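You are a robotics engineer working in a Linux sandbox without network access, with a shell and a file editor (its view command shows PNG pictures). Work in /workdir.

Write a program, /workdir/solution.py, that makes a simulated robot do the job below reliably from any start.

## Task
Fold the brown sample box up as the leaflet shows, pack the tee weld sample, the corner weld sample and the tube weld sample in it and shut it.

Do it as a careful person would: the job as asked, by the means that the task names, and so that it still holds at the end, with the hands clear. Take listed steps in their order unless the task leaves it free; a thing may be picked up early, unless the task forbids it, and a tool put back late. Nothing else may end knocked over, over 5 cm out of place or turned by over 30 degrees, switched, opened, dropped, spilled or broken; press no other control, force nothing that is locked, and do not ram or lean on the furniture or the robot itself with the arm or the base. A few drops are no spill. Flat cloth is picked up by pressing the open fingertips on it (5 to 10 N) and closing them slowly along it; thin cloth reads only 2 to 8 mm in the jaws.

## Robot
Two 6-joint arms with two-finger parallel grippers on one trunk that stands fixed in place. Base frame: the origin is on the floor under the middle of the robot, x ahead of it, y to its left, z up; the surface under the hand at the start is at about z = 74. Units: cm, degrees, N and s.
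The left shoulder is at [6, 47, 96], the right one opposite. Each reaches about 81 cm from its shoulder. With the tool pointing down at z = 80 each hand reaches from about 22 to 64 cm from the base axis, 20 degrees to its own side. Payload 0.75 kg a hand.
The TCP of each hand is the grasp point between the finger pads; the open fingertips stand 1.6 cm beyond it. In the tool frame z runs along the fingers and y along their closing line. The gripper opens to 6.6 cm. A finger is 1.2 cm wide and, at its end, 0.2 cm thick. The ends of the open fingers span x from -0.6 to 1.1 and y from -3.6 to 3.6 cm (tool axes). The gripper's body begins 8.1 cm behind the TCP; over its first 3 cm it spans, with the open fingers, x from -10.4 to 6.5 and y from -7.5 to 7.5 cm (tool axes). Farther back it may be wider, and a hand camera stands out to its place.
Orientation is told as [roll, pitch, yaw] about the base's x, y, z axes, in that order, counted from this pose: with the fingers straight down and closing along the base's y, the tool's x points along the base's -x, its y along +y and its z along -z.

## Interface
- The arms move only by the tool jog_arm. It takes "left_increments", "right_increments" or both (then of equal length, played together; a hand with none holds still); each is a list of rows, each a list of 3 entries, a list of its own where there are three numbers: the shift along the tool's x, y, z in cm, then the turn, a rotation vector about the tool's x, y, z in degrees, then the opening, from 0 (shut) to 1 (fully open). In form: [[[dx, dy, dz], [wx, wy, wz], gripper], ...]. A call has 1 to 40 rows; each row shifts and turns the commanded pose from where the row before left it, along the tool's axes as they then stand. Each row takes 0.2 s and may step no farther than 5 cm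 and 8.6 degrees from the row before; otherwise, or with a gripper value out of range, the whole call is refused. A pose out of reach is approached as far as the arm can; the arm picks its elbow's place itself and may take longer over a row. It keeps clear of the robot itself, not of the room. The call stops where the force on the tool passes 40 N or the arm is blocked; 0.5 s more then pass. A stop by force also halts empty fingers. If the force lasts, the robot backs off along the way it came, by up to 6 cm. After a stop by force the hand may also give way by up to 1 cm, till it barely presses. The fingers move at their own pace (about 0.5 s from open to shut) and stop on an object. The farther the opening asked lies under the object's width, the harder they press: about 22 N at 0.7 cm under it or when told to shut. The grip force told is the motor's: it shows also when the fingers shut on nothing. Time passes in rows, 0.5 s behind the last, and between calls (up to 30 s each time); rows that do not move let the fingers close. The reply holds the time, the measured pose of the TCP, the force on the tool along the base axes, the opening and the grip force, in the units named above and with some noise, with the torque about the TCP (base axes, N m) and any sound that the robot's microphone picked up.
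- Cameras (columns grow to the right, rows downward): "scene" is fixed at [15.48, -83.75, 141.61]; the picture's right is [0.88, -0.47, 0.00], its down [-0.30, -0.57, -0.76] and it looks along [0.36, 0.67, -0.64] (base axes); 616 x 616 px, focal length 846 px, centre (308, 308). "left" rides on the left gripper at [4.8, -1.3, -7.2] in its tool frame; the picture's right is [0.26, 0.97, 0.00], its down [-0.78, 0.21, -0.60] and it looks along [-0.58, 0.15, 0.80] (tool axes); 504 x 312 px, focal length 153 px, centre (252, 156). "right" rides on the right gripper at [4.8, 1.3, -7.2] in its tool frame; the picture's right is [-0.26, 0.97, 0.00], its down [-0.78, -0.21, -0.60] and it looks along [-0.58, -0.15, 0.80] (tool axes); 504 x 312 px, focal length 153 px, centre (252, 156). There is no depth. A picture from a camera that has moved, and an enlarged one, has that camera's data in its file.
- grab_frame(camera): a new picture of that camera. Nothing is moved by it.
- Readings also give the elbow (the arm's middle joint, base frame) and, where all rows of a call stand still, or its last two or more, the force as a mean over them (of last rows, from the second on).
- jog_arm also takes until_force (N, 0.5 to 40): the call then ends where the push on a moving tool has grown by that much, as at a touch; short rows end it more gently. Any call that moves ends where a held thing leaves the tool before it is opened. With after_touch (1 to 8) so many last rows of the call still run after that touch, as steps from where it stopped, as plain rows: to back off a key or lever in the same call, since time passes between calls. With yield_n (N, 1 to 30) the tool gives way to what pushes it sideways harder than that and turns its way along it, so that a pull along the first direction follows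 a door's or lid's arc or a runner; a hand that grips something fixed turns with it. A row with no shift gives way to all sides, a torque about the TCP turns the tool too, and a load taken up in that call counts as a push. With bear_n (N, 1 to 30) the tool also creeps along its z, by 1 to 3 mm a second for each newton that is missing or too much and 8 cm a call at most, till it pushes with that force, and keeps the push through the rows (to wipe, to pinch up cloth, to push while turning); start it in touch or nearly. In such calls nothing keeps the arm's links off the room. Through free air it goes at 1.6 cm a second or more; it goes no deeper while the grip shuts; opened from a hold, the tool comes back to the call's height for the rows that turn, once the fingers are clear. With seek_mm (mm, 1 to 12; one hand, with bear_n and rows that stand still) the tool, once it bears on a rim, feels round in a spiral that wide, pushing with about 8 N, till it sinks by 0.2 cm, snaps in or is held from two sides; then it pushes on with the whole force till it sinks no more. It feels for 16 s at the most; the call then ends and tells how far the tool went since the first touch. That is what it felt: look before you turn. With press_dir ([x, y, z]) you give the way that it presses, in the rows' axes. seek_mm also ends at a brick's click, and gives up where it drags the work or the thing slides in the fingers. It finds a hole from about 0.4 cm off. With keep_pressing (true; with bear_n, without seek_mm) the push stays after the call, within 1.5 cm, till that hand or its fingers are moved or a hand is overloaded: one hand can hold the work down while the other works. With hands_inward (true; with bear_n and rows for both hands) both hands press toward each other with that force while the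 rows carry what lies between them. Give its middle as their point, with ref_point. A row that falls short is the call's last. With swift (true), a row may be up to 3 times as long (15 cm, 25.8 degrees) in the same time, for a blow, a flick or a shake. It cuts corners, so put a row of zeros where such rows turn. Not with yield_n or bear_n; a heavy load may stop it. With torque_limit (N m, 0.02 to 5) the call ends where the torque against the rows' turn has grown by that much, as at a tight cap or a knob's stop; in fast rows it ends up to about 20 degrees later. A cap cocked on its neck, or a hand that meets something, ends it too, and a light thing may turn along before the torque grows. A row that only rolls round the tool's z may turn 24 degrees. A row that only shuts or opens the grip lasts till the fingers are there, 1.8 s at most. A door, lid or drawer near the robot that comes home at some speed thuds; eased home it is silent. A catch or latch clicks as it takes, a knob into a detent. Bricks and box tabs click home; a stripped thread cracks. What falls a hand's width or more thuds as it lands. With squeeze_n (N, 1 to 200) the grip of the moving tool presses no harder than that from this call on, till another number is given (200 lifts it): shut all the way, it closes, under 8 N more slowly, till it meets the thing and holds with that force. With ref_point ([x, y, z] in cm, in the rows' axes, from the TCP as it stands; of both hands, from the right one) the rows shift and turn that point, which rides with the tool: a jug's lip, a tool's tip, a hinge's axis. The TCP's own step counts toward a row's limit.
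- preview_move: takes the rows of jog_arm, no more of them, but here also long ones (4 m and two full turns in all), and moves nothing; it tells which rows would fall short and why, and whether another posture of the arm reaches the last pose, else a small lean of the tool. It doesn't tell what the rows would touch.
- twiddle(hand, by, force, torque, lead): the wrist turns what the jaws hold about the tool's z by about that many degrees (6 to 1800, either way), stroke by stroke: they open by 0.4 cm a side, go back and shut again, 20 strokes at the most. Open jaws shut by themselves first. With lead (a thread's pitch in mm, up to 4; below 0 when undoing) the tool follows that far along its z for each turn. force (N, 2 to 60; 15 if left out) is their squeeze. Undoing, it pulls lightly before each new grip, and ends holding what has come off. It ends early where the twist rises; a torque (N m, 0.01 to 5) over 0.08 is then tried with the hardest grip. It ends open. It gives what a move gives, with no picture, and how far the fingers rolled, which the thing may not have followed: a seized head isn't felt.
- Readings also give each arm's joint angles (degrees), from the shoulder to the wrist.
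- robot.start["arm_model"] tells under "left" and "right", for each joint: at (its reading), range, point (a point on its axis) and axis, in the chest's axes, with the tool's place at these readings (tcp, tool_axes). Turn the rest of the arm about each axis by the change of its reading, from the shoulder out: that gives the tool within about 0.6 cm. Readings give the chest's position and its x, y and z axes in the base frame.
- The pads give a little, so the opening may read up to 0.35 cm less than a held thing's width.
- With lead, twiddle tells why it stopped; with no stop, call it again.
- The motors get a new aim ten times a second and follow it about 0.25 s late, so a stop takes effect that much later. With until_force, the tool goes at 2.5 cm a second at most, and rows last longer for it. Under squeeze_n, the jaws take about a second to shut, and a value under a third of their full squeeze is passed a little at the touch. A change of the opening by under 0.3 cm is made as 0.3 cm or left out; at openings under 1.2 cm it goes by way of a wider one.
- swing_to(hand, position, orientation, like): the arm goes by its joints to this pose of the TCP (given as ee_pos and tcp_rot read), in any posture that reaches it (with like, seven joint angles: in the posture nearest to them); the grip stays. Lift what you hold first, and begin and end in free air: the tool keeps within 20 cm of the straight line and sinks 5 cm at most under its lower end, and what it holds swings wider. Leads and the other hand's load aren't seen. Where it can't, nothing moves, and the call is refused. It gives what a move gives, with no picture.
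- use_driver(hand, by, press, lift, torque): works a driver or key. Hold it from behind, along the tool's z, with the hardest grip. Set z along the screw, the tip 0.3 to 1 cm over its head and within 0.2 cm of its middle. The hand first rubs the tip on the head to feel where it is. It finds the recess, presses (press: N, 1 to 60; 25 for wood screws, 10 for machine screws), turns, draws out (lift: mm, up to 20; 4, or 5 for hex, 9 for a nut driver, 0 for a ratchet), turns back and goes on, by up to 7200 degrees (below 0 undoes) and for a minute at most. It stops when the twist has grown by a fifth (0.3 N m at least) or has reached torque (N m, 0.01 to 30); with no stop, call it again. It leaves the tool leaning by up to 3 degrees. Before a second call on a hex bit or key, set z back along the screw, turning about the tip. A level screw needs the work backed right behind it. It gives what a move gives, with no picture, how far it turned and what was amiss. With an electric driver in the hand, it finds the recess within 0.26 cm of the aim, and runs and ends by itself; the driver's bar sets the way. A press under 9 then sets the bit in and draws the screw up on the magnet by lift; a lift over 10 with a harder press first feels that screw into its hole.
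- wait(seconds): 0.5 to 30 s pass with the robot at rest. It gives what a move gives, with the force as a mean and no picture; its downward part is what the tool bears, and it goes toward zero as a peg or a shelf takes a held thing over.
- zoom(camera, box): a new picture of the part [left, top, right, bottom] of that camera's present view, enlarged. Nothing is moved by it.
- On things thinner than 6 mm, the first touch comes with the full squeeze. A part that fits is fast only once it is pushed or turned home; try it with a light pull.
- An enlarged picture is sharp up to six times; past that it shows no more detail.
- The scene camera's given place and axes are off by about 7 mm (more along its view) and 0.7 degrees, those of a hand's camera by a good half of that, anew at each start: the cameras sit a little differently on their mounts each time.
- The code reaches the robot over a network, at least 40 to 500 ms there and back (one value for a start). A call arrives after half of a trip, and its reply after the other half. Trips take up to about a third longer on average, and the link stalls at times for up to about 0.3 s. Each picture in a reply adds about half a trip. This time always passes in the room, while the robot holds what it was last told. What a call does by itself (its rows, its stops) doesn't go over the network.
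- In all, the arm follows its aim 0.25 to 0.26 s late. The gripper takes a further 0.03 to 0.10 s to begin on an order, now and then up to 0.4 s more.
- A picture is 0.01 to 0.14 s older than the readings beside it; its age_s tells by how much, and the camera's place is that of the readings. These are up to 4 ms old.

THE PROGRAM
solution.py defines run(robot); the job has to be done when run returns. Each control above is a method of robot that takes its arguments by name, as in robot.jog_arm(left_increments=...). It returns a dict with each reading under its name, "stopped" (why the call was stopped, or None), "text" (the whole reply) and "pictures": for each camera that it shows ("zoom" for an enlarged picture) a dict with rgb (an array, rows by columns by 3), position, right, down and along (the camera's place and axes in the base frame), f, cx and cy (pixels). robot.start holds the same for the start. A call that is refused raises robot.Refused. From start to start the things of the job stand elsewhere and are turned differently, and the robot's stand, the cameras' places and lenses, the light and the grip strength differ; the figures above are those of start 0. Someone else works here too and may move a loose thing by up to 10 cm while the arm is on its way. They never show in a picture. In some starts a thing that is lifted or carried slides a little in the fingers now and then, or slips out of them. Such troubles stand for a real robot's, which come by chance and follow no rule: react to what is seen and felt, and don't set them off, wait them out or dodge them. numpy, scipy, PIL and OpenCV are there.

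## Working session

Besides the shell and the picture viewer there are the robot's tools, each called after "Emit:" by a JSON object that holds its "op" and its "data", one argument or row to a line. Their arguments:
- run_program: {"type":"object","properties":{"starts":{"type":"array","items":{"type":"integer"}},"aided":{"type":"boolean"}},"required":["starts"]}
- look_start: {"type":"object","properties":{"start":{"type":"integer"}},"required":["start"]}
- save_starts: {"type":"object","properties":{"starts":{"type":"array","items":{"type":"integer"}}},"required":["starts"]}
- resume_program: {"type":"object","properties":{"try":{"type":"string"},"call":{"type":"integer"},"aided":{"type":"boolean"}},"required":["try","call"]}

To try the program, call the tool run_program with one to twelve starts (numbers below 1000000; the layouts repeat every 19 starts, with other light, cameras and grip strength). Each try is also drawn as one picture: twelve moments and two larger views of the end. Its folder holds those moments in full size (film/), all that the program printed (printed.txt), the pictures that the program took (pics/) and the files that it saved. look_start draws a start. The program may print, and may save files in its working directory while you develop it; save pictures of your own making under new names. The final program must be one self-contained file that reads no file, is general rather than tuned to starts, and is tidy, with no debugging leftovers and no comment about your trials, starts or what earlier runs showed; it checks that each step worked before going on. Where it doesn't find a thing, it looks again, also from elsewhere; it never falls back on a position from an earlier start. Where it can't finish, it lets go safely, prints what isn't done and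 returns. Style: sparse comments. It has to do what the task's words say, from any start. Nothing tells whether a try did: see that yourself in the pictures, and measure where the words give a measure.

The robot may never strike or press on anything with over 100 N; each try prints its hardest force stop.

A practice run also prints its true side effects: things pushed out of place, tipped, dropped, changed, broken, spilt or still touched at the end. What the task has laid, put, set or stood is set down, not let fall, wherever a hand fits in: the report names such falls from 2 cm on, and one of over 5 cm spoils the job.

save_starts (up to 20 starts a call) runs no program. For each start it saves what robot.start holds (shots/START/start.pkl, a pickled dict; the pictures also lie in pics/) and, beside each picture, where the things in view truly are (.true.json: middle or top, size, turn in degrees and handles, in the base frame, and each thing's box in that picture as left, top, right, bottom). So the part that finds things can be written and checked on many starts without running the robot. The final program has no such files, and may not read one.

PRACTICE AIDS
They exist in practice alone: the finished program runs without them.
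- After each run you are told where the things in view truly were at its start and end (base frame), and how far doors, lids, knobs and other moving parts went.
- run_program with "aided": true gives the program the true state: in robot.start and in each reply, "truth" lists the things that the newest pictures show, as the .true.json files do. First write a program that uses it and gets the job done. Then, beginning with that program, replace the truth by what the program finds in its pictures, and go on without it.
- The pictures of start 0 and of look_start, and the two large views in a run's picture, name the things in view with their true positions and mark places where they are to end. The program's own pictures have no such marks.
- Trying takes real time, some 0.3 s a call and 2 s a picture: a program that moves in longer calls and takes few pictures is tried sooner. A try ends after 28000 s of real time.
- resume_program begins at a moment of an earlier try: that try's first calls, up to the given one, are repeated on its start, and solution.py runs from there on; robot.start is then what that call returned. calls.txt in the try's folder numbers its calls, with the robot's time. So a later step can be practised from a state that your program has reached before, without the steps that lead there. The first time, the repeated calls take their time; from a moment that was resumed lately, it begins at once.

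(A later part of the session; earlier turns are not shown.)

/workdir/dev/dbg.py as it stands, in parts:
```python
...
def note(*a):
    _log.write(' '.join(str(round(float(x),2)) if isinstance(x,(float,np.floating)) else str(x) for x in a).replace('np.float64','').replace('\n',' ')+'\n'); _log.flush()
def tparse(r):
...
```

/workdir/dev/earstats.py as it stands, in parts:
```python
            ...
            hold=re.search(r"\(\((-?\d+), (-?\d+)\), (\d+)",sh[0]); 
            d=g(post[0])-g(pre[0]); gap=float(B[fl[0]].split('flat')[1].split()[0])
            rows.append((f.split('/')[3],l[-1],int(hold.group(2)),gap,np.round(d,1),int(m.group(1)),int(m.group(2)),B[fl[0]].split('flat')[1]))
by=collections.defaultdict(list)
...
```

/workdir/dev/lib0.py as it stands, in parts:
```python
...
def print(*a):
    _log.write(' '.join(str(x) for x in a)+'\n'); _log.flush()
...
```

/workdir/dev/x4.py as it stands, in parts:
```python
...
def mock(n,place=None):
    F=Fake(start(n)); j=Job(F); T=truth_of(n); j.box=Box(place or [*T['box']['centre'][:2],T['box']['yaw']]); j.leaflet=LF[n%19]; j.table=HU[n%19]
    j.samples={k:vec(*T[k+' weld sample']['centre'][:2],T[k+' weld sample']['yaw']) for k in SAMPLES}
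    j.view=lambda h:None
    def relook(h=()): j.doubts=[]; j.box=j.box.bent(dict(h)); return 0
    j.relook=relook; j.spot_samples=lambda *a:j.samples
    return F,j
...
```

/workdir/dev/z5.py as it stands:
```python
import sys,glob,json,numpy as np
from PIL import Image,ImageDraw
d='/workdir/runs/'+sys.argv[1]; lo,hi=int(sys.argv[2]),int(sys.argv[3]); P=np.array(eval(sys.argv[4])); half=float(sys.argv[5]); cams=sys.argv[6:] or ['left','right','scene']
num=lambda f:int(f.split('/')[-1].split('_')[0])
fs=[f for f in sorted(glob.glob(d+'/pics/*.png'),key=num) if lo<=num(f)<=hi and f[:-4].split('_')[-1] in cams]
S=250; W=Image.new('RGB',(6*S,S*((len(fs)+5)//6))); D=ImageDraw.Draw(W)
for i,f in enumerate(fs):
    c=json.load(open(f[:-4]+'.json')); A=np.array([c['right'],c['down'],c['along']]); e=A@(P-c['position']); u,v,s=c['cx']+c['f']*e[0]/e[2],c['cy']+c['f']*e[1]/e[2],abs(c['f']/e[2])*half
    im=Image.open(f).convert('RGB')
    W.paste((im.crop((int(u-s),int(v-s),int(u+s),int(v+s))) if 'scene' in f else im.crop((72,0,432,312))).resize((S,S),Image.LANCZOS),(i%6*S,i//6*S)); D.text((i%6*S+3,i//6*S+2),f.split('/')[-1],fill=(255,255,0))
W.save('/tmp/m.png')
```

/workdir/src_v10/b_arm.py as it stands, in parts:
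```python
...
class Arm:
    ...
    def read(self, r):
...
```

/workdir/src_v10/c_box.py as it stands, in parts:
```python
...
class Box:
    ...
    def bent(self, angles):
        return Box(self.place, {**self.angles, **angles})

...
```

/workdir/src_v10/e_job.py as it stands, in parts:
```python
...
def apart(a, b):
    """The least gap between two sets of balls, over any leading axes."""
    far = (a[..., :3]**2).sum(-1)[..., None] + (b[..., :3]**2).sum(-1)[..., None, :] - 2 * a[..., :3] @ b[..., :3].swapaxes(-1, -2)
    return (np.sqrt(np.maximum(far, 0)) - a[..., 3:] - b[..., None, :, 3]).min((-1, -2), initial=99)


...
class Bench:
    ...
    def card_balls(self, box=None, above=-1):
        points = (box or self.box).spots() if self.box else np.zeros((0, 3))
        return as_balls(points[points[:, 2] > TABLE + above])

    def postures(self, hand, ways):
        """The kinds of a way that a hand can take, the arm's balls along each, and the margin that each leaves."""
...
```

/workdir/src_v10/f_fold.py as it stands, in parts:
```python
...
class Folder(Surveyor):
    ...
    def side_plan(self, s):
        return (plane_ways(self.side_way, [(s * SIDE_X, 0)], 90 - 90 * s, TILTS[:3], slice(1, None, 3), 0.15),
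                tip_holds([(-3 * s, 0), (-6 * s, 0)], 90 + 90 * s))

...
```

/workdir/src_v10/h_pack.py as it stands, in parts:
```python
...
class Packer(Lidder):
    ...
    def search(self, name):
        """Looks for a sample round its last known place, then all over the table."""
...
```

```bash
cd /workdir; sed -i "s/gap=float(B\[fl\[0\]\].split('flat')\[1\].split()\[0\])/w=B[fl[0]].split('flat')[1].split()[0]; gap=float(w) if '=' not in w else 0/; s/B\[fl\[0\]\].split('flat')\[1\]))/B[fl[0]].split('flat')[1][:32]))/" dev/earstats.py; python3 dev/earstats.py 98; grep -h TEXT runs/117_start2031/log.txt runs/117_start2004/log.txt runs/111_start233/log.txt | cut -c1-330
cat > dev/sidestats.py <<'E'
import glob,re,sys,collections
import numpy as np
by=collections.defaultdict(list)
for f in sorted(glob.glob('/workdir/runs/*/log.txt'),key=lambda f:int(f.split('/')[3].split('_')[0])):
    if int(f.split('/')[3].split('_')[0])<int(sys.argv[1]): continue
    L=open(f).read().split('\n')
    for i,l in enumerate(L):
        if l.startswith('STEP fold a side'):
            j=i+1
            while j<len(L) and not L[j].startswith(('STEP','drag','CHECK')): j+=1
            B=L[i:j]; sh=[b for b in B if b.startswith('share')]
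            if not sh: continue
            m=re.search(r"'(\w+)', \(Plane\(\((-?[\d.]+)\), (-?\d), (-?\d+)\),\), \(\((-?\d+), 0\), (\d+), (-?\d+), (\d+)",sh[0])
            if not m: continue
            other='rs' if float(m.group(2))<0 else 'ls'
            t=[int(x) for b in B for x in re.findall(other+r'=-?\d+/(-?\d+)',b)]
            stop=[b for b in B if 'STOP' in b]; pk=[b for b in B if ' peak ' in b]
            by[m.groups()].append(((t[-1]-t[0]) if t else 0, ('R' if 'right hand' in stop[0] else 'L') if stop else '', bool(pk)))
for k,v in sorted(by.items(),key=lambda kv:-len(kv[1])):
    print(k,len(v),'peaks',sum(x[2] for x in v),'stops',''.join(x[1] for x in v),'other side change',[x[0] for x in v if abs(x[0])>1])
E
python3 dev/sidestats.py 95
```

```text
(0, False) 48 turn [0.5 1.4 7.9] misfit [0.06 0.14 0.24]
(12, False) 65 turn [0.2 1.  6.6] misfit [0.04 0.16 0.36]
(12, True) 117 turn [1.  2.1 4.4] misfit [0.04 0.15 0.53]
(-9, False) 46 turn [0.9 1.6 2.5] misfit [0.03 0.07 0.22]
(-9, True) 26 turn [0.9 2.6 3.1] misfit [0.02 0.09 0.18]
(0, True) 13 turn [0.5 0.9 1.5] misfit [0.12 0.18 0.36]
('098_start67', '0', 12, 0.71, array([-1.7,  1.2, -6.6]), 316, 10, ' 0.71 [0.56 0.58 0.1 ] ls=89/86 ')
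('098_start67', '1', 12, 1.3, array([-0.1,  0. , -0.2]), 320, 9, ' 1.3 [0.01 0.07 0.06] ls=88/86 r')
('098_start57', '0', -9, 1.11, array([ 0.6, -0.5, -2.8]), 299, 54, ' 1.11 [-0.42 -1.5   0.13] ls=87/')
('098_start65', '0', -9, 1.25, array([ 0.8, -0.4, -3.1]), 393, 27, ' 1.25 [-0.35  0.1  -0.28] ls=90/')
('098_start68', '0', 0, 0.76, array([-0.3, -1.8,  7.8]), 319, 59, ' 0.76 [-0.41  2.22  0.3 ] ls=96/')
('098_start68', '1', 0, 0.59, array([ 0. , -0.4, -0.7]), 313, 52, ' 0.59 [-0.17  0.16  0.14] ls=96/')
('098_start59', '0', 0, 0.65, array([ 0.6, -1.3,  2.9]), 418, 59, ' 0.65 [-0.74  1.19  0.16] ls=95/')
('098_start62', '0', 0, 0.63, array([ 1.4, -3. ,  7.9]), 332, 42, ' 0.63 [-0.73  4.08 -0.36] ls=93/')
('099_start74', '0', 12, 1.3, array([ 0.3, -0.9,  2.8]), 263, 27, ' 1.3 [ 0.07  0.21 -0.34] ls=94/8')
('099_start76', '1', 12, 1.05, array([-0.1, -0.5,  1. ]), 280, 1, ' 1.05 [-0.07 -0.07 -0.3 ] ls=91/')
('099_start69', '0', -9, 1.09, array([ 0.7, -0.5, -2.6]), 498, 4, ' 1.09 [-0.41 -0.21 -0.54] ls=93/')
('109_start212', '0', 12, 2.01, array([1.4, 0.4, 4. ]), 280, 14, ' 2.01 [ 1.52 -1.77 -0.32] ls=89 ')
('109_start212', '1', 12, 1.53, array([1.3, 0.1, 4.4]), 328, 12, ' 1.53 [ 1.65 -1.67 -0.27] ls=90 ')
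('109_start212', '2', 12, 1.12, array([-0.4, -0.2, -1.4]), 288, 22, ' 1.12 [-0.12 -0.14 -0.06] ls=93/')
('109_start217', '1', -9, 0.69, array([ 0. ,  0. , -0.9]), 391, 7, ' 0.69 [-0.08  0.08 -0.04] ls=80/')
('109_start218', '1', -9, 1.12, array([ 0.4, -0.1, -0.9]), 271, 16, ' 1.12 [-0.37 -0.17 -0.39] ls=88/')
('109_start218', '1', 12, 0.65, array([-0.1,  0.1,  0. ]), 345, 29, ' 0.65 [0.18 0.21 0.04] ls=94/92 ')
('110_start212', '1', 0, 1.29, array([0.2, 0.1, 0.2]), 261, 5, ' 1.29 [-0.31 -0.2  -0.44] ls=88/')
('111_start237', '1', -9, 1.02, array([ 0.4,  0.2, -1.9]), 393, 5, ' 1.02 [-0.15 -0.24 -0.62]')
('111_start237', '0', 0, 0.0, array([-1.4, -0.2, -4.8]), 280, 2, ' 0.0 [0.88 1.01 0.2 ]')
('111_start237', '1', 0, 0.62, array([ 0. ,  0.1, -0.3]), 274, 7, ' 0.62 [0.09 0.14 0.03]')
('111_start232', '0', 0, 1.38, array([-0.1, -0.2,  0.2]), 267, 95, ' 1.38 [-0.13  0.21 -0.13]')
('111_start233', '1', 12, 1.22, array([-1.2, -1.2, -1.6]), 493, 10, ' 1.22 [-0.31 -0.52 -0.59]')
('117_start2013', '0', 12, 1.26, array([ 0.1, -1.3,  3.3]), 182, 97, ' 1.26 [-0.04 -0.09 -0.44]')
('117_start2013', '1', 12, 1.19, array([ 0.5, -1.5,  3.2]), 221, 102, ' 1.19 [ 0.46 -0.74  1.61]')
('117_start2013', '2', 12, 1.26, array([ 0.2, -1.5,  4. ]), 184, 63, ' 1.26 [ 0.6  -0.46  1.63]')
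('117_start2010', '0', 12, 0.0, array([ 0. ,  0. , -0.2]), 210, 75, ' 0.0 [-0.47  0.03  0.02]')
('117_start2010', '1', 12, 0.0, array([0.1, 0. , 0. ]), 238, 13, ' 0.0 [-0.28  0.12 -0.  ]')
('117_start2010', '2', 12, 0.0, array([0., 0., 0.]), 241, 11, ' 0.0 [-0.28  0.01  0.04]')
('117_start2010', '3', 12, 0.0, array([0., 0., 0.]), 255, 9, ' 0.0 [-0.23  0.07 -0.08]')
  TEXT 142 left hand out of reach, approached as far as the arm can: row 13 (row 13: the arm would meet the other arm; short by 1.1 cm and 0.0 degrees)
  TEXT 143 left hand out of reach, approached as far as the arm can: row 1 (row 1: the arm would meet the other arm; short by 0.9 cm and 1.0 degrees)
  TEXT 180 left hand out of reach, approached as far as the arm can: row 2 (row 2: the arm would meet the robot's body; short by 1.1 cm and 1.0 degrees)
  TEXT 181 left hand out of reach, approached as far as the arm can: row 1 (row 1: the arm would meet the robot's body; short by 0.7 cm and 1.0 degrees)
  TEXT 183 left hand out of reach, approached as far as the arm can: row 1 (row 1: the arm would meet the robot's body; short by 0.9 cm and 1.0 degrees)
  TEXT 187 left hand out of reach, approached as far as the arm can: row 1 (row 1: the arm would meet the robot's body; short by 0.7 cm and 1.0 degrees)
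  TEXT 188 left hand out of reach, approached as far as the arm can: row 1 (row 1: the arm would meet the robot's body; short by 0.8 cm and 1.0 degrees)
  TEXT 240 left hand out of reach, approached as far as the arm can: row 1 (row 1: joint 2 at its end (1 is at the shoulder); short by 0.5 cm and 1.0 degrees)
  TEXT 170 left hand out of reach, approached as far as the arm can: row 11 (row 11: the arm would meet the other arm; short by 0.8 cm and 0.0 degrees)
  TEXT 171 left hand out of reach, approached as far as the arm can: row 1 (row 1: the arm would meet the other arm; short by 0.9 cm and 1.0 degrees)
  TEXT 201 left hand out of reach, approached as far as the arm can: row 11 (row 11: the arm would meet the other arm; short by 0.9 cm and 0.0 degrees)
  TEXT 202 left hand out of reach, approached as far as the arm can: row 1 (row 1: the arm would meet the other arm; short by 1.3 cm and 2.0 degrees)
('right', '9.15', '-1', '0', '-6', '40', '30', '45') 67 peaks 49 stops  other side change []
('left', '-9.15', '-1', '0', '3', '40', '-30', '45') 67 peaks 55 stops LLRLL other side change [-5, -2, -6, -2, -5, -2, -3, -4, -2, -4, -2, -2, -3, -5, -2, -2, -3]
('right', '9.15', '-1', '0', '-6', '40', '30', '315') 39 peaks 29 stops  other side change []
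('right', '9.15', '1', '20', '-6', '40', '-60', '45') 14 peaks 1 stops R other side change []
('left', '-9.15', '1', '0', '3', '40', '-30', '45') 13 peaks 13 stops  other side change []
('left', '-9.15', '1', '0', '3', '40', '0', '315') 11 peaks 3 stops LRR other side change [-11, -11, 7, -11, -8, -11, -7, -18, -13]
('left', '-9.15', '1', '0', '6', '26', '-30', '45') 10 peaks 8 stops  other side change [-12, -12, -11, -11, 4, -5, -10]
('left', '-9.15', '1', '20', '3', '40', '-60', '225') 8 peaks 5 stops R other side change []
('right', '9.15', '-1', '10', '-6', '40', '-60', '225') 8 peaks 3 stops  other side change []
('left', '-9.15', '-1', '0', '3', '40', '0', '45') 7 peaks 3 stops L other side change [24, -10, -6, -12, -5, -12]
('right', '9.15', '-1', '0', '-6', '40', '-60', '180') 5 peaks 3 stops  other side change []
('right', '9.15', '-1', '10', '-6', '40', '-30', '45') 3 peaks 2 stops  other side change []
('right', '9.15', '1', '20', '-6', '40', '-90', '0') 3 peaks 0 stops RRR other side change []
('left', '-9.15', '1', '20', '3', '40', '-60', '0') 2 peaks 1 stops  other side change []
('left', '-9.15', '-1', '0', '6', '26', '30', '315') 2 peaks 1 stops  other side change [-11]
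('right', '9.15', '-1', '0', '-6', '40', '0', '45') 2 peaks 2 stops  other side change []
('right', '9.15', '1', '20', '-6', '40', '-60', '315') 1 peaks 0 stops  other side change []
('left', '-9.15', '1', '0', '3', '40', '-30', '135') 1 peaks 0 stops R other side change [2]
('right', '9.15', '-1', '0', '-6', '40', '-60', '225') 1 peaks 1 stops  other side change []
('right', '9.15', '1', '0', '-6', '40', '0', '45') 1 peaks 1 stops  other side change []
('right', '9.15', '1', '20', '-6', '40', '-30', '0') 1 peaks 0 stops R other side change []
('right', '9.15', '-1', '20', '-6', '40', '-30', '225') 1 peaks 0 stops R other side change []
('right', '9.15', '1', '0', '-6', '26', '0', '315') 1 peaks 1 stops  other side change []
('left', '-9.15', '1', '0', '6', '26', '0', '315') 1 peaks 0 stops  other side change [-16]
('left', '-9.15', '1', '10', '6', '40', '-60', '0') 1 peaks 0 stops L other side change []
('left', '-9.15', '-1', '10', '6', '26', '-30', '45') 1 peaks 1 stops  other side change []
```

```bash
cd /workdir; cat dev/x4.py | head -30; cat src/c_box.py; cat dev/x40.py | head -80
```

```text
exec(open('/workdir/dev/lib.py').read()); exec(open('/workdir/dev/fake.py').read())
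LF=pickle.load(open('/workdir/dev/leaflets.pkl','rb')); HU=pickle.load(open('/workdir/dev/hulls.pkl','rb'))
def snap(*a,**k): pass
peek=save=spotted=looked=snap
def mock(n,place=None):
    F=Fake(start(n)); j=Job(F); T=truth_of(n); j.box=Box(place or [*T['box']['centre'][:2],T['box']['yaw']]); j.leaflet=LF[n%19]; j.table=HU[n%19]
    j.samples={k:vec(*T[k+' weld sample']['centre'][:2],T[k+' weld sample']['yaw']) for k in SAMPLES}
    j.view=lambda h:None
    def relook(h=()): j.doubts=[]; j.box=j.box.bent(dict(h)); return 0
    j.relook=relook; j.spot_samples=lambda *a:j.samples
    return F,j
if __name__=='__main__' and len(sys.argv)>1:
  for n in eval(sys.argv[1]):
    F,j=mock(n); out=[]
    def note(*a): out.append(f'{a[1][1]} m{a[1][2]:.1f} {time.time()-t:.0f}s' if a[1][1] is not None else 'NONE')
    t=time.time()
    try: j.plan_places()
    except Trouble: pass
    print(n,*out,flush=True)
# ---------------------------------------------------------------- the box

TABLE = 74.0
HALF_CARD = 0.15
SIDE_X, SIDE_END, EAR_Y, WALL_Y, HEIGHT = 9.15, 13.05, 5.32, 5.65, 3.91
TOP_Y, INNER_Y, INNER_END = 9.56, 10.24, 13.81
WING_X, WING_END, FLAP_Y, FLAP_END = 8.77, 11.83, 19.87, 22.9
MIDDLE = vec(0, 4, 0)


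def mirrored(half):
    return half + [(-x, y) for x, y in half[::-1]]


def blank_panels():
    """Per panel: parent, direction away from its crease, the crease's distance, outline on the flat blank."""
    panels = {
        'base': (None, (0, -1), -WALL_Y, mirrored([(SIDE_X, -WALL_Y), (SIDE_X, WALL_Y)])),
        'front': ('base', (0, -1), WALL_Y, mirrored([(9.27, -TOP_Y), (9.27, -6.18), (SIDE_X, -WALL_Y)])),
        'top': ('front', (0, -1), TOP_Y, mirrored([(8.85, -INNER_Y), (8.85, -TOP_Y)])),
        'inner': ('top', (0, -1), INNER_Y, mirrored([(8.56, -INNER_END), (8.85, -INNER_Y)])),
        'back': (None, (0, 1), WALL_Y, mirrored([(SIDE_X, WALL_Y), (SIDE_X, TOP_Y)])),
        'lid': ('back', (0, 1), TOP_Y, mirrored([(WING_X, TOP_Y), (WING_X, FLAP_Y)])),
        'flap': ('lid', (0, 1), FLAP_Y, mirrored([(8.2, FLAP_Y), (7.08, FLAP_END)]))}
    for s in (1, -1):
        for name, parent, away, crease, outline in (
                ('side', 'base', (s, 0), SIDE_X, [(SIDE_X, -5.33), (SIDE_END, -5.33), (SIDE_END, 5.33), (SIDE_X, 5.33)]),
                ('front ear', ('side', s), (0, -1), EAR_Y,
                 [(9.47, -10.27), (11.82, -10.27), (12.85, -8.28), (12.85, -EAR_Y), (9.47, -EAR_Y)]),
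                ('back ear', ('side', s), (0, 1), EAR_Y, [(9.48, EAR_Y), (12.85, EAR_Y), (12.85, 7.95), (11.87, 9.9), (9.48, 9.9)]),
                ('tab', 'inner', None, 0, [(3.46, -14.11), (6.57, -14.11), (6.75, -INNER_END), (3.29, -INNER_END)]),
                ('wing', 'lid', (s, 0), WING_X, [(WING_X, 10.15), (9.35, 10.3), (9.97, 10.71), (10.61, 11.42), (11.23, 12.32),
                                                 (WING_END, 13.56), (WING_END, 17.94), (WING_X, 19.13)])):
            panels[name, s] = (parent, away, crease, [(s * x, y) for x, y in outline][::s])
    return panels


class Panel:
    def __init__(self, parent, away, crease, outline):
        self.parent, self.away = parent, away and vec(*away, 0)
        self.pivot = away and self.away * crease + UP * HALF_CARD
        self.corners = np.c_[outline, np.full(len(outline), HALF_CARD)]
        sides = np.roll(self.corners, -1, 0) - self.corners
        self.normals = np.array([unit(np.cross(d, UP)) for d in sides])
        counts = (np.linalg.norm(sides, axis=1) / 0.4).astype(int)
        self.rim = np.array([a + d * (i + 0.5) / n for a, d, n in zip(self.corners, sides, counts) for i in range(n)])
        self.rim_normals = np.repeat(self.normals, counts, 0)
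        middle = self.corners.mean(0)
        self.spots = np.r_[self.rim[::4], (self.rim[::10] + middle) / 2, [middle]]

    def holds(self, points):
        return (points @ self.normals.T < (self.corners * self.normals).sum(1)).all(-1)


PANELS = {name: Panel(*data) for name, data in blank_panels().items()}
CREASES = [name for name, panel in PANELS.items() if panel.away is not None]


class Box:
    """Place (x, y, yaw) and crease angles. Its own axes: X along the long side, Y towards the lid.
    The angles of the base and the back wall both count from the table, about the crease between them."""

    def __init__(self, place, angles=()):
        self.place = np.array(place, float)
        self.angles = {**dict.fromkeys(CREASES, 0.), **dict(angles)}
        self.origin, self.axes = vec(*self.place[:2], TABLE), rz(self.place[2])

    def bent(self, angles):
        return Box(self.place, {**self.angles, **angles})

    def world(self, p):
        return self.origin + np.asarray(p, float) @ self.axes.T

    def spots(self):
        return np.concatenate([PANELS[name].spots @ R.T + t for name, (R, t) in self.frames().items()])

    def off(self, place):
        """How far the box is from a place, with three degrees counting as a centimetre."""
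        return max(length(self.place[:2] - place[:2]), abs(wrap(self.place[2] - place[2])) / 3)

    def towards(self, place, share):
        """The box part of the way to a place, turning about the middle of the blank."""
        a, b = self.world(MIDDLE), Box(place).world(MIDDLE)
        return centred(a + (b - a) * share, self.place[2] + wrap(place[2] - self.place[2]) * share).bent(self.angles)

    def local(self, p):
        return (np.asarray(p, float) - self.origin) @ self.axes

    def frames(self):
        frames = {None: (self.axes, self.origin)}
        for name, panel in PANELS.items():
            R, t = frames[panel.parent]
            if self.angles.get(name):
                Q = turn(np.cross(panel.away, UP) * self.angles[name])
                R, t = R @ Q, t + R @ (panel.pivot - Q @ panel.pivot)
            frames[name] = (R, t)
        del frames[None]
        return frames


def centred(middle, yaw):
    return Box((*(middle - rz(yaw) @ MIDDLE)[:2], yaw))


def card_depth(frames, eye, rays):
    """How far along each ray the nearest panel lies."""
    depth = np.full(len(rays), np.inf)
    for name, (R, t) in frames.items():
        o, d = (eye - t) @ R, rays @ R
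        far = (HALF_CARD - o[2]) / np.where(np.abs(d[:, 2]) < 1e-6, 1e-6, d[:, 2])
        depth = np.where((far > 0) & (far < depth) & PANELS[name].holds(o + d * far[:, None]), far, depth)
    return depth


# whole job on the kinematic stand-in, on made-up layouts
import sys,traceback
args=sys.argv[1:]; sys.argv=sys.argv[:1]
exec(open('/workdir/dev/x4.py').read())
JAWS={k:(-1,v[1]) for k,v in JAWS.items()}
def made(seed):
    r=np.random.default_rng(seed); n=seed%19; F,j=mock(n); b0,l0,t0,s0=j.box,j.leaflet.copy(),j.table.copy(),dict(j.samples)
    while True:
        d=vec(r.uniform(-2.5,2.5),r.uniform(-5,5),0)
        j.table=t0.copy(); j.table[:,2]-=t0[:,:2]@d[:2]
        j.box=centred(b0.world(MIDDLE)+d+vec(*r.uniform(-3,3,2),0),wrap(b0.place[2]+r.uniform(-15,15)+180*(r.random()<0.3)))
        c=l0[:,:3].mean(0); j.leaflet=np.c_[(l0[:,:3]-c)@rz(r.uniform(-8,8)).T+c+d+vec(*r.uniform(-3,3,2),0),l0[:,3]]
        j.samples={k:vec(*(p[:2]+d[:2]+r.uniform(-4,4,2)),r.uniform(-180,180)) for k,p in s0.items()}
        P=np.array(list(j.samples.values()))
        if apart(j.card_balls(),j.leaflet)>0.5 and gap_to(j.box.spots(),P).min()>4.5 and j.inland(P).min()>3.5 and P[:,0].min()>22 and gap_to(j.leaflet,P).min()>8 and min(length(P[a,:2]-P[b,:2]) for a,b in((0,1),(0,2),(1,2)))>8.5 and j.inland(j.box.spots()).min()>-7 and j.box.spots()[:,0].min()>17: break
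    if seed>=10000:
        j.table[:,1]*=-1; j.leaflet[:,1]*=-1; j.box=Box(j.box.place*[1,-1,-1]+[0,0,180]); j.samples={k:p*[1,-1,-1] for k,p in j.samples.items()}
    return F,j
if args:
  for n in eval(args[0]):
    F,j=made(n); out=[]; t=time.time()
    def note(*a):
        if a[0].startswith('TROUBLE'): out.append(str(a[1:]))
        if len(args)>1: print(*a)
    def roll(orig=j.roll_front):
        orig(); j.box,j.locked=j.box.bent(TRAY),list(TRAY)
    j.roll_front=roll
    type(j).anchor=property(lambda s:None,lambda s,v:None)
    j.take_stock=lambda n:None; j.find_things=lambda:None; table_sides=lambda v:j.table
    try:
        for name,st in STAGES.items(): st(j)
        out.append(f'OK {F.clock:.0f}')
    except Trouble as e: out.append('GAVE UP '+str(e))
    except Exception: out.append('CRASH '+traceback.format_exc()[-400:])
    print(n,n%19,f'{time.time()-t:.0f}s',*out,flush=True)
```

```bash
cd /workdir; cat > dev/x50.py <<'E'
import sys
sys.argv=sys.argv[:1]
exec(open('/workdir/dev/x4.py').read())
F,j=mock(0,(37.5,-5,-42)); j.box=j.box.bent({('side',1):88,('front ear',1):-20,('back ear',1):-20})
ways,holds=j.side_plan(-1); card=j.card_balls(above=1)
arm=j.rig['right']; kinds,held,rooms=j.postures('right',holds)
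k1,sw,mg=j.postures('left',ways)
print([(ways.kinds[k],round(m,2)) for k,m in zip(k1,mg)])
out=[]
for k,b,r in zip(kinds,held[:,-1],rooms):
    g=[apart(b[0][i:i+1],card) for i in range(len(b[0]))]; 
    out.append((holds.kinds[k],round(r,1),round(min(g),2),int(np.argmin(g)),[round(float(apart(b,np.concatenate(s,1)).min()),1) for s in sw]))
for o in sorted(out,key=lambda o:-min(o[1],o[2]+1.5,max(o[4])))[:30]: print(o)
E
python3 dev/x50.py | sed 's/np.float64//g'; cat dev/lib.py; cat dev/mk.sh
```

```text
[((Plane((-9.15), 1, 0),), (3.96)), ((Plane((-9.15), 1, 10),), (4.4)), ((Plane((-9.15), 1, -10),), (3.15)), ((Plane((-9.15), -1, 0),), (3.42)), ((Plane((-9.15), -1, 10),), (4.34)), ((Plane((-9.15), -1, -10),), (1.45))]
(((3, 0), 40, -60, 225), (2.6), (1.06), 2, [0.7, 1.7, -0.2, 0.0, 1.0, -1.0])
(((3, 0), 40, -60, 315), (2.8), (0.19), 8, [-0.0, 1.3, -1.7, -1.4, 0.3, -3.0])
(((3, 0), 40, -30, 45), (2.9), (0.0), 6, [1.1, 0.9, 1.0, 1.3, 1.0, -0.2])
(((3, 0), 40, -30, 315), (3.3), (-0.19), 5, [0.8, 1.3, -0.7, -0.5, 1.1, -1.8])
(((3, 0), 40, -60, 180), (1.9), (0.61), 12, [0.1, 1.2, -0.7, -0.6, 0.3, -1.0])
(((3, 0), 40, -30, 180), (1.9), (-0.42), 2, [0.3, 1.1, -0.1, -0.1, 0.4, -0.1])
(((6, 0), 26, -60, 225), (3.9), (-0.46), 2, [0.3, 1.2, -0.5, -0.4, 0.6, -1.0])
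(((3, 0), 40, 0, 315), (2.7), (-0.47), 5, [1.3, 0.3, 0.3, 0.4, 1.1, -0.4])
(((3, 0), 40, 0, 45), (1.2), (-0.48), 2, [0.4, -0.4, 1.5, 1.3, 0.3, 1.2])
(((3, 0), 40, -30, 135), (2.6), (-0.54), 2, [2.1, 2.4, 0.6, 0.9, 2.3, -0.6])
(((6, 0), 26, 30, 315), (1.1), (-0.61), 5, [-0.8, -2.4, 0.8, 0.4, -1.1, 1.6])
(((6, 0), 26, -30, 45), (5.2), (-0.69), 2, [1.1, 1.6, -0.4, -0.1, 1.4, -1.4])
(((6, 0), 26, -60, 180), (3.8), (-0.76), 2, [0.6, 1.0, 0.6, 0.6, 0.7, 0.9])
(((6, 0), 40, -60, 45), (2.7), (-0.78), 2, [1.7, 2.8, 0.0, 0.3, 1.6, -1.1])
(((6, 0), 26, -60, 135), (3.5), (-0.65), 2, [-0.8, 0.7, -2.3, -2.0, -0.5, -3.3])
(((6, 0), 26, -60, 270), (4.0), (-0.86), 5, [-0.3, -0.2, 0.2, 0.1, -0.3, 0.8])
(((3, 0), 40, 0, 135), (2.6), (-0.9), 2, [1.8, 1.3, 1.6, 1.7, 1.7, 0.8])
(((3, 0), 40, 0, 180), (1.9), (-0.74), 5, [0.2, 0.6, 0.3, 0.2, 0.3, 0.6])
(((6, 0), 12, -30, 135), (5.2), (-0.27), 2, [-0.7, 0.6, -2.2, -1.9, -0.4, -3.2])
(((6, 0), 12, -30, 225), (5.5), (-0.15), 5, [-0.2, 0.6, -0.9, -0.8, 0.1, -1.3])
(((3, 0), 40, -60, 135), (2.6), (-0.93), 6, [0.6, 1.3, -0.3, -0.0, 1.2, -1.6])
(((6, 0), 26, 0, 315), (3.6), (-0.95), 5, [1.1, -0.0, 0.5, 0.6, 0.8, -0.1])
(((6, 0), 26, -30, 315), (5.2), (-0.96), 5, [-0.1, 1.3, -1.3, -1.1, 0.2, -2.0])
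(((6, 0), 26, 0, 45), (2.9), (-0.97), 2, [0.6, -0.1, 1.7, 1.5, 0.5, 0.9])
(((3, 0), 40, 0, 225), (2.5), (-0.98), 5, [1.7, 0.8, 1.7, 1.8, 1.6, 1.3])
(((3, 0), 26, -30, 135), (4.8), (0.8), 2, [0.3, 0.3, -1.3, -1.0, 0.5, -2.7])
(((3, 0), 40, -60, 45), (2.4), (-0.65), 11, [-0.6, 0.5, -1.1, -1.1, -1.3, -1.8])
(((6, 0), 12, 0, 135), (4.6), (-0.27), 2, [0.5, -0.2, -0.0, 0.2, 0.3, -1.0])
(((6, 0), 12, 0, 225), (4.4), (-0.34), 5, [0.2, -1.0, 0.3, 0.5, -0.0, -0.2])
(((6, 0), 12, 30, 135), (3.5), (-0.2), 2, [-0.8, -1.3, 0.1, -0.2, -0.9, 0.5])
import sys,os,glob,pickle,json
def note(*a): print(*a)
for _f in sorted(glob.glob('/workdir/src/*.py')): exec(compile(open(_f).read().replace('angle > 155','angle > 955'),_f,'exec'))
np.set_printoptions(precision=2,suppress=True,linewidth=200)
def start(n): return pickle.load(open(f'/workdir/shots/{n}/start.pkl','rb'))
def newest(): return max(glob.glob('/workdir/runs/*'),key=os.path.getmtime)
import time
def truth_of(n):
    t=json.load(open(f'/workdir/shots/{n}/pics/000_scene.true.json'))['things']
    for k in ('left','right'): t+=json.load(open(f'/workdir/shots/{n}/pics/000_{k}.true.json'))['things']
    return {x['name'].replace('brown sample box ','').replace('brown sample box','box'):x for x in t}
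def draw(v,box,k=1):
    im=cv2.resize(v.rgb.astype(np.uint8),None,fx=k,fy=k,interpolation=cv2.INTER_CUBIC)
    i,f,uv,n,_=v.outline(box.frames()); off,ok=v.edges(uv,n,2)
    for u,o,g in zip(uv,off,ok): cv2.circle(im,(int(u[0]*k),int(u[1]*k)),1,(0,255,0) if g and abs(o)<1.2 else (255,0,0),-1)
    return im
def sheet(ims,cols,w=None,path='/tmp/m.png'):
    if w: ims=[cv2.resize(i,(w,int(i.shape[0]*w/i.shape[1])),interpolation=cv2.INTER_AREA) for i in ims]
    H=max(i.shape[0] for i in ims);W=max(i.shape[1] for i in ims); out=np.zeros((H*((len(ims)+cols-1)//cols),W*cols,3),np.uint8)
    for k,i in enumerate(ims): out[k//cols*H:k//cols*H+i.shape[0],k%cols*W:k%cols*W+i.shape[1]]=i
    cv2.imwrite(path,out[...,::-1])
#!/bin/sh
# mk.sh [UNTIL] ["checkpoint.pkl ..."] [extra.py]
cd /workdir; cat src/*.py dev/dbg.py $3 > solution.py
python3 - "$1" $2 >> solution.py <<'EOP'
import sys,base64,zlib,pickle
print('UNTIL=%r'%sys.argv[1])
B=[open(f,'rb').read() for f in sys.argv[2:]]
print('STATE=%r'%([base64.b64encode(zlib.compress(b)).decode() for b in B] or None))
for f,b in zip(sys.argv[2:],B): print(f,'resume at call',pickle.loads(b)['n'],file=sys.stderr)
EOP
python3 -m py_compile solution.py
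```

```bash
cd /workdir; python3 dev/z5.py 117_start2010 195 262 "(39,-7,78)" 16 scene; sed -n 195,206p runs/117_start2010/calls.txt
```

```text
195 307.9 s grab_frame
196 309.4 s jog_arm
197 311.7 s jog_arm
198 313.1 s jog_arm
199 314.6 s jog_arm
200 316.1 s jog_arm
201 318.4 s jog_arm
202 321.1 s jog_arm
203 324.0 s jog_arm
204 324.2 s grab_frame
205 324.6 s grab_frame
206 324.9 s grab_frame
```

View /tmp/m.png

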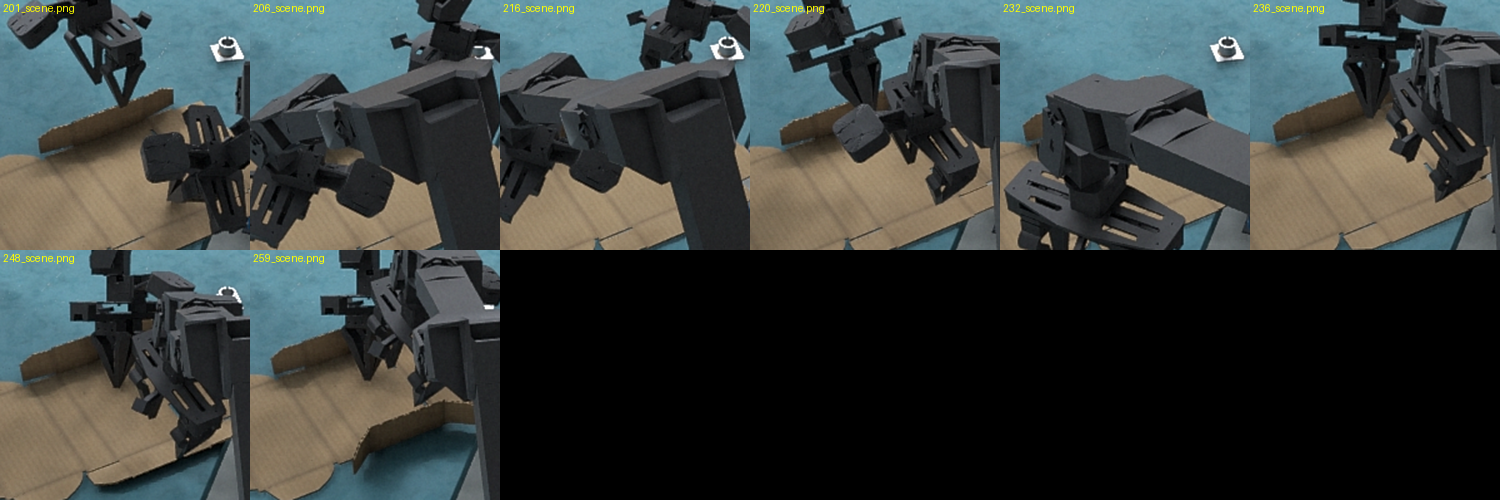

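```bash
cd /workdir; grep -nE "^place|peek|TEXT|STOP|TROUBLE|GAVE|STEP|share|look|table|^drag" runs/117_start2004/log.txt | grep -v WIDE | cut -c1-170 | sed -n '1,7p;22,75p'; grep -h "^place ears" runs/11[0-4]*/log.txt | cut -c1-90 | sort | uniq -c | sort -k1,1nr | awk '{$1=$1};1' | cut -c1-90 | head -5
```

```text
8:place ears ((-0.32781540820361954), array([ 37.5,  -9.5, -18. ]))
9:place front ((0.6505036727265393), array([ 43.5,   6. , -46. ]))
10:place roll ((1.3237256926545928), array([ 36.5,   0.5, -38. ]))
11:place back ((1.3692840037441354), array([ 38. ,   1.5, -36. ]))
12:place leaves ((1.6313289171267447), array([ 32.5,  -6. , -42. ]))
13:place lid ((1.5176836890401966), array([ 36.5,  -2.5, -39. ]))
15:STEP put the tee sample aside 0
67:drag {'left': array([ 6., 17.]), 'right': array([ 6. , -7.6])} [ 37.5  -9.5 -18. ]
68:  look #104 t=177  429/18 [37.8 -9.9 27.9] err[-0.4  0.1  0.9]
72:  look #113 t=191  397/4 [ 37.4 -10.1 -10.4] err[-0.4  0.2  0.6]
74:drag {'left': array([ 0., 17.]), 'right': array([ 6. , -7.6])} [ 37.5  -9.5 -18. ]
75:  look #117 t=197  349/4 [ 37.4 -10.2 -10. ] err[-0.4  0.1  1. ]
79:  look #127 t=210  362/5 [ 37.9  -9.  -17.9] err[-0.4  0.1  1.1]
84:STEP fold a side up 0
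85:share ((1.4786490645381885), 'right', (Plane((9.15), 1, 0),), ((-6, 0), 26, 0, 315))
86:  look #152 t=249  393/7 [ 37.8  -8.9 -18. ] err[-0.5  0.2  1. ]
87:table -0.15 0.65 edge [ 4.38 -0.08]
88:  peek #160 t=269 lifted
89:  look #164 t=270  252/5 rs=31/30 [ 36.4  -8.7 -17. ] err[-0.4  0.2  0. ]
90:  peek #173 t=290 peak 141.15 14
91:  look #179 t=310  296/12 ls=0/1 rs=86/87 rfe=-14/-13 rbe=-10/-13 [ 33.7  -9.2 -20.2] err[-0.4  0.1  0.8]
92:drag {'left': array([-6., 17.]), 'right': array([ 6. , -7.6])} [ 37.5  -9.5 -18. ]
93:  TEXT 180 left hand out of reach, approached as far as the arm can: row 2 (row 2: the arm would meet the robot's body; short by 1.1 cm and 1.0 degrees)
94:TROUBLE fold a side up a hand was stopped: out of reach
96:  TEXT 181 left hand out of reach, approached as far as the arm can: row 1 (row 1: the arm would meet the robot's body; short by 0.7 cm and 1.0 degrees)
97:  TEXT 183 left hand out of reach, approached as far as the arm can: row 1 (row 1: the arm would meet the robot's body; short by 0.9 cm and 1.0 degrees)
98:TROUBLE in recovery a hand was stopped: out of reach
99:  look #186 t=319  285/19 ls=0/1 rs=87/87 rfe=-16/-13 rbe=-13/-13 [ 33.4 -10.6 -19.7] err[-0.4 -0.   0.3]
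100:drag {'left': array([-6., 17.]), 'right': array([ 6. , -7.6])} [ 37.5  -9.5 -18. ]
101:  TEXT 187 left hand out of reach, approached as far as the arm can: row 1 (row 1: the arm would meet the robot's body; short by 0.7 cm and 1.0 degrees)
102:TROUBLE fold a side up a hand was stopped: out of reach
104:  TEXT 188 left hand out of reach, approached as far as the arm can: row 1 (row 1: the arm would meet the robot's body; short by 0.8 cm and 1.0 degrees)
105:  look #194 t=329  530/4 ls=0/1 rs=86/86 rfe=-16/-13 rbe=-13 [ 33.6  -8.9 -22.4] err[-0.3  0.1  0.6]
106:drag {'left': array([ 6., 17.]), 'right': array([0., 3.])} [ 37.5  -9.5 -18. ]
107:  look #198 t=333  340/7 ls=0/1 rs=88/86 rfe=-15/-13 rbe=-13/-13 [ 33.5  -8.8 -22.2] err[-0.4  0.2  0.8]
111:  look #208 t=346  402/9 ls=0/1 rs=88/86 rfe=-15/-13 rbe=-13/-13 [ 36.9  -8.9 -20.1] err[-0.4  0.1  0.9]
113:STEP fold a side up 2
114:share ((0.5013996271300081), 'left', (Plane((-9.15), 1, 0),), ((6, 0), 26, 0, 315))
115:  look #212 t=352  268/23 ls=0/1 rs=87/86 rfe=-14/-13 rbe=-15/-13 [ 37.  -9. -20.] err[-0.3  0.   1. ]
116:table -0.15 0.65 edge [ 4.2  -0.14]
117:  peek #220 t=373 lifted
118:  look #224 t=374  189/57 ls=33/35 rs=84/70 rfe=-17/-12 rbe=-15/-13 [ 39.4 -11.2 -21.6] err[-0.4  0.1  0.4]
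120:  look #224 t=374  192/56 ls=33/35 rs=82/70 rfe=-18/-12 rbe=-15/-13 [ 39.4 -11.2 -21.6] err[-0.4  0.1  0.4]
122:TROUBLE fold a side up a hand cannot reach that far
124:  look #231 t=390  613/3 ls=37/35 rs=69/70 rfe=-13/-12 lbe=1/0 rbe=-7 [ 39.6 -11.1 -22. ] err[-0.3  0.2 -0. ]
125:STEP fold a side up 3
126:share ((0.05824786824761219), 'left', (Plane((-9.15), 1, 10),), ((6, 0), 40, -60, 0))
127:  look #235 t=395  305/17 ls=31/35 rs=70/70 rfe=-13/-12 lbe=2/0 rbe=-7/-13 [ 39.6 -11.1 -21.8] err[-0.3  0.2  0.2]
128:  STOP 240 stopped in row 2 (left hand): the force on the tool passed its limit at 40 N (the readings are from after the stop); the
129:  TEXT 240 left hand out of reach, approached as far as the arm can: row 1 (row 1: joint 2 at its end (1 is at the shoulder); short by 0.5 cm and 1.0 degrees)
130:TROUBLE fold a side up a hand was stopped: stopped in row 2 (left hand): the force on the tool passed its limit at 40 N (the readings are from after the stop); the co
132:  look #246 t=418  582/3 ls=74/74 rs=72/70 lfe=-2/-1 rfe=-13/-12 lbe=6/-1 rbe=-7 [ 40.1 -12.3 -19.4] err[-0.2  0.1  0.6]
133:drag {'left': array([-6., 17.]), 'right': array([ 6. , -7.6])} [ 37.5  -9.5 -18. ]
134:  look #250 t=423  416/11 ls=76 rs=70/70 lfe=-2/-1 rfe=-14/-12 lbe=6/-1 rbe=-6/-13 [ 39.9 -12.4 -19.1] err[-0.4  0.   0.9]
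138:  look #259 t=434  419/10 ls=77 rs=71/70 lfe=-2/-1 rfe=-14/-12 lbe=6 rbe=-7/-13 [ 37.6  -9.7 -17.9] err[-0.4 -0.   0.1]
140:STEP fold a side up 4
141:share ((1.10597531537831), 'left', (Plane((-9.15), -1, 10),), ((6, 0), 26, -30, 45))
142:  look #263 t=438  346/19 ls=76/74 rs=69/70 lfe=-4/-1 rfe=-13/-12 lbe=6 rbe=-13/-13 [ 37.7  -9.6 -17.7] err[-0.3  0.1  0.3]
143:  peek #269 t=455 peak 156.22 10
144:  look #275 t=475  265/3 ls=87/93 rs=69/70 lfe=-33/-37 rfe=-14/-12 lbe=-20 rbe=-12/-13 [ 38.1 -10.3 -16.3] err[-0.5  0.1  0.7]
146:STEP fold an ear in 0
6 place ears ((1.0875828230201758), array([ 37.5, -5. , -42. ]))
5 place ears ((1.0875828230204654), array([ 37.5, -5. , -42. ]))
2 place ears ((0.5305176066548019), array([ 37.5, -5. , -42. ]))
2 place ears ((0.7304857005112415), array([ 39. , -6.5, -42. ]))
2 place ears ((0.7875828230204653), array([ 37.5, -5. , -48. ]))
```

```bash
cd /workdir; cat dev/dbg.py | head -120
```

```text
import pickle, base64, zlib, time, traceback
np.set_printoptions(precision=2,suppress=True,linewidth=200)
_log=open('log.txt','w'); _G={'spy':None,'v':None}
def note(*a):
    _log.write(' '.join(str(round(float(x),2)) if isinstance(x,(float,np.floating)) else str(x) for x in a).replace('np.float64','').replace('\n',' ')+'\n'); _log.flush()
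def tparse(r):
    t=r.get('truth',[]); t=t['things'] if isinstance(t,dict) else t
    return {x['name'].replace('brown sample box ','').replace('brown sample box','box'):x for x in t}
SHORT={'left side':('ls',('side',-1)),'right side':('rs',('side',1)),'left front ear':('lfe',('front ear',-1)),'right front ear':('rfe',('front ear',1)),'left back ear':('lbe',('back ear',-1)),'right back ear':('rbe',('back ear',1)),'front wall':('fw','front'),'wall top':('wt','top'),'inner wall':('iw','inner'),'back wall':('bw','back'),'lid':('lid','lid'),'left lid wing':('lw',('wing',-1)),'right lid wing':('rw',('wing',1)),'lid flap':('fl','flap')}
def angs(j,T,box=None):
    box=box or j.box; out=[]
    for k,(s,n) in SHORT.items():
        e=box.angles[n]+(box.angles['base'] if n=='back' else 0); t=T[k]['now'] if k in T else None
        if n in j.locked and (t is None or abs(t-e)<15) or j.locked and 'ear' in k and (t is None or abs(t-e)<15): continue
        if abs(e)>1 or t is not None and abs(t)>1: out.append(f"{s}={e:.0f}"+(f"/{t:.0f}" if t is not None else ''))
    if box.angles['base']>1: out.append(f"base={box.angles['base']:.0f}")
    out.append(str(box.place.round(1)))
    if 'box' in T: d=box.place-[*T['box']['centre'][:2],T['box']['yaw']]; d[2]=wrap(d[2]); out.append('err'+str(d.round(1))+(f" TILT {T['box']['tilt']}" if T['box']['tilt'] else ''))
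    return ' '.join(out)
class Spy:
    def __init__(s,robot,n=0): s._r=robot; s.n=n; s.start=robot.start; s.Refused=robot.Refused; s.clock=0; s.T={}; s.aided='truth' in robot.start; _G['spy']=s; s.t0=time.time()
    def __getattr__(s,k):
        f=getattr(s._r,k)
        def g(**kw):
            r=f(**kw); s.n+=1; s.clock=r.get('clock',s.clock)
            if k=='grab_frame': _G['md5']=hashlib.md5(np.ascontiguousarray(r['pictures'][kw['camera']]['rgb']).tobytes()).hexdigest()
            if k in('jog_arm','wait','swing_to'): s.T={}
            else: s.T.update(tparse(r))
            for l in r['text'].split('\n'):
                if any(w in l.lower() for w in ('click','thud','sound','heard','crack')): note('  SOUND',l[:150])
            if k=='jog_arm':
                if r['stopped']: note('  STOP',s.n,r['stopped'][:120])
                for l in r['text'].split('\n'):
                    if any(w in l for w in ('short','clear','reach','itself')): note('  TEXT',s.n,l[:200])
            return r
        return g
def stamp(j): return f'#{j.robot.n} t={j.robot.clock:.0f}'
def snap(j,p=(0,0,2),half=18,tag='',*vals):
    if not j.box: return
    v=_G['v']; P=j.box.world(p); u,w=v.project(P); s=half*v.f/((P-v.eye)@v.axes[:,2])
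    s=min(s,307); u=np.clip(u,s,616-s); w=np.clip(w,s,616-s)
    j.robot.zoom(camera='scene',box=[int(u-s),int(w-s),int(u+s),int(w+s)]); note('  snap',stamp(j),tag,*vals,angs(j,j.robot.T))
def peek(j,tag,*vals):
    if j.robot.aided: snap(j,(0,2,2),18,tag,*vals)
    else: note('  peek',stamp(j),tag,*vals)
def looked(j,views,box,matched,missed,wide): note('  look',stamp(j),'WIDE'*wide,f'{matched}/{missed}',angs(j,j.robot.T,box))
def spotted(j,views,found):
    T=j.robot.T; out=[]
    for k,p in found.items():
        t=T.get(k+' weld sample'); out.append(f'{k} {p.round(1)}'+(' err'+str((p-[*t['centre'][:2],t['yaw']]).round(1)) if t else ''))
    note('  spotted',stamp(j),*out)
def _plain(o):
    if isinstance(o,dict): return {k:_plain(v) for k,v in o.items()}
    if isinstance(o,list): return [_plain(v) for v in o]
    if isinstance(o,tuple): return tuple(_plain(v) for v in o)
    if type(o).__name__ in ('Box','Arm'): return ('@',type(o).__name__,_plain(o.__dict__))
    return o
def _rich(o):
    if isinstance(o,dict): return {k:_rich(v) for k,v in o.items()}
    if isinstance(o,list): return [_rich(v) for v in o]
    if isinstance(o,tuple) and len(o)==3 and isinstance(o[0],str) and o[0]=='@':
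        x=globals()[o[1]].__new__(globals()[o[1]]); x.__dict__.update(_rich(o[2])); return x
    if isinstance(o,tuple): return tuple(_rich(v) for v in o)
    return o
class Enough(Exception): pass
import hashlib
_view,_relook=Bench.view,Bench.relook
def _v(j,camera):
    v=_view(j,camera); _G.setdefault('views',[]).append(dict(cam=camera,md5=_G['md5'],eye=v.eye,axes=v.axes,f=v.f,centre=v.centre,q=getattr(v,'q',None))); return v
def _r(j,hoped=()):
    _G['views']=[]; d=dict(n=j.robot.n,box=_plain(j.box),hoped=dict(hoped),doubts=list(j.doubts),locked=list(j.locked),arms={h:(a.q+a.offset,a.gap) for h,a in j.rig.arms.items()},shoulders={h:a.shoulder for h,a in j.rig.arms.items()},table=j.table,by=traceback.extract_stack()[-2].name)
    try: return _relook(j,hoped)
    finally:
        d.update(views=_G['views'],found=_plain(j.box),truth=dict(j.robot.T))
        with open('looks.pkl','ab') as f: pickle.dump(d,f)
Bench.view,Bench.relook=_v,_r
def save(j,name):
    d={k:v for k,v in j.__dict__.items() if k not in('robot','rig','sightings','rng')}
    pickle.dump(dict(job=_plain(d),arms=_plain(j.rig.arms),n=j.robot.n,scene=_G['pic'],stage=_G['stage']),open(f'ck_{name}.pkl','wb'))
    note('CHECKPOINT',name,stamp(j),f'real {time.time()-j.robot.t0:.0f}')
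    if name==UNTIL: raise Enough
def run(robot):
    if STATE is None or robot.start.get('clock',0)<1:
        j=Job(Spy(robot)); _G['pic']={**robot.start['pictures']['scene'],'rgb':np.zeros((4,4,3),np.uint8)}; first=0
    else:
        d=min((pickle.loads(zlib.decompress(base64.b64decode(x))) for x in STATE),key=lambda d:sum(length(d['arms'][h][2]['told'][0]-robot.start[h+'_ee_pos']) for h in HANDS)); j=Job.__new__(Job); j.__dict__.update(_rich(d['job'])); j.robot=Spy(robot,d['n']); j.rng=np.random.default_rng(0); j.sightings=[]; j.surveyed=[]
        j.press=7; j.rig=Rig.__new__(Rig); j.rig.robot=j.robot; j.rig.arms=_rich(d['arms']); j.rig.heard=''; j.rig.carrying=None; j.rig.adrift=False; j.rig.take(robot.start); _G['pic']=d['scene']; first=d['stage']
    _G['v']=View(_G['pic'])
    try:
        if 'experiment' in globals(): return experiment(j)
        for i,(name,stage) in list(enumerate(STAGES.items()))[first:]:
            _G['stage']=i; stage(j); _G['stage']=i+1; save(j,stage.__name__)
        note('DONE',stamp(j))
    except Enough: pass
    except Trouble as e:
        note('GAVE UP',e); snap(j)
    except Exception:
        note('CRASH',traceback.format_exc()[-900:])
```

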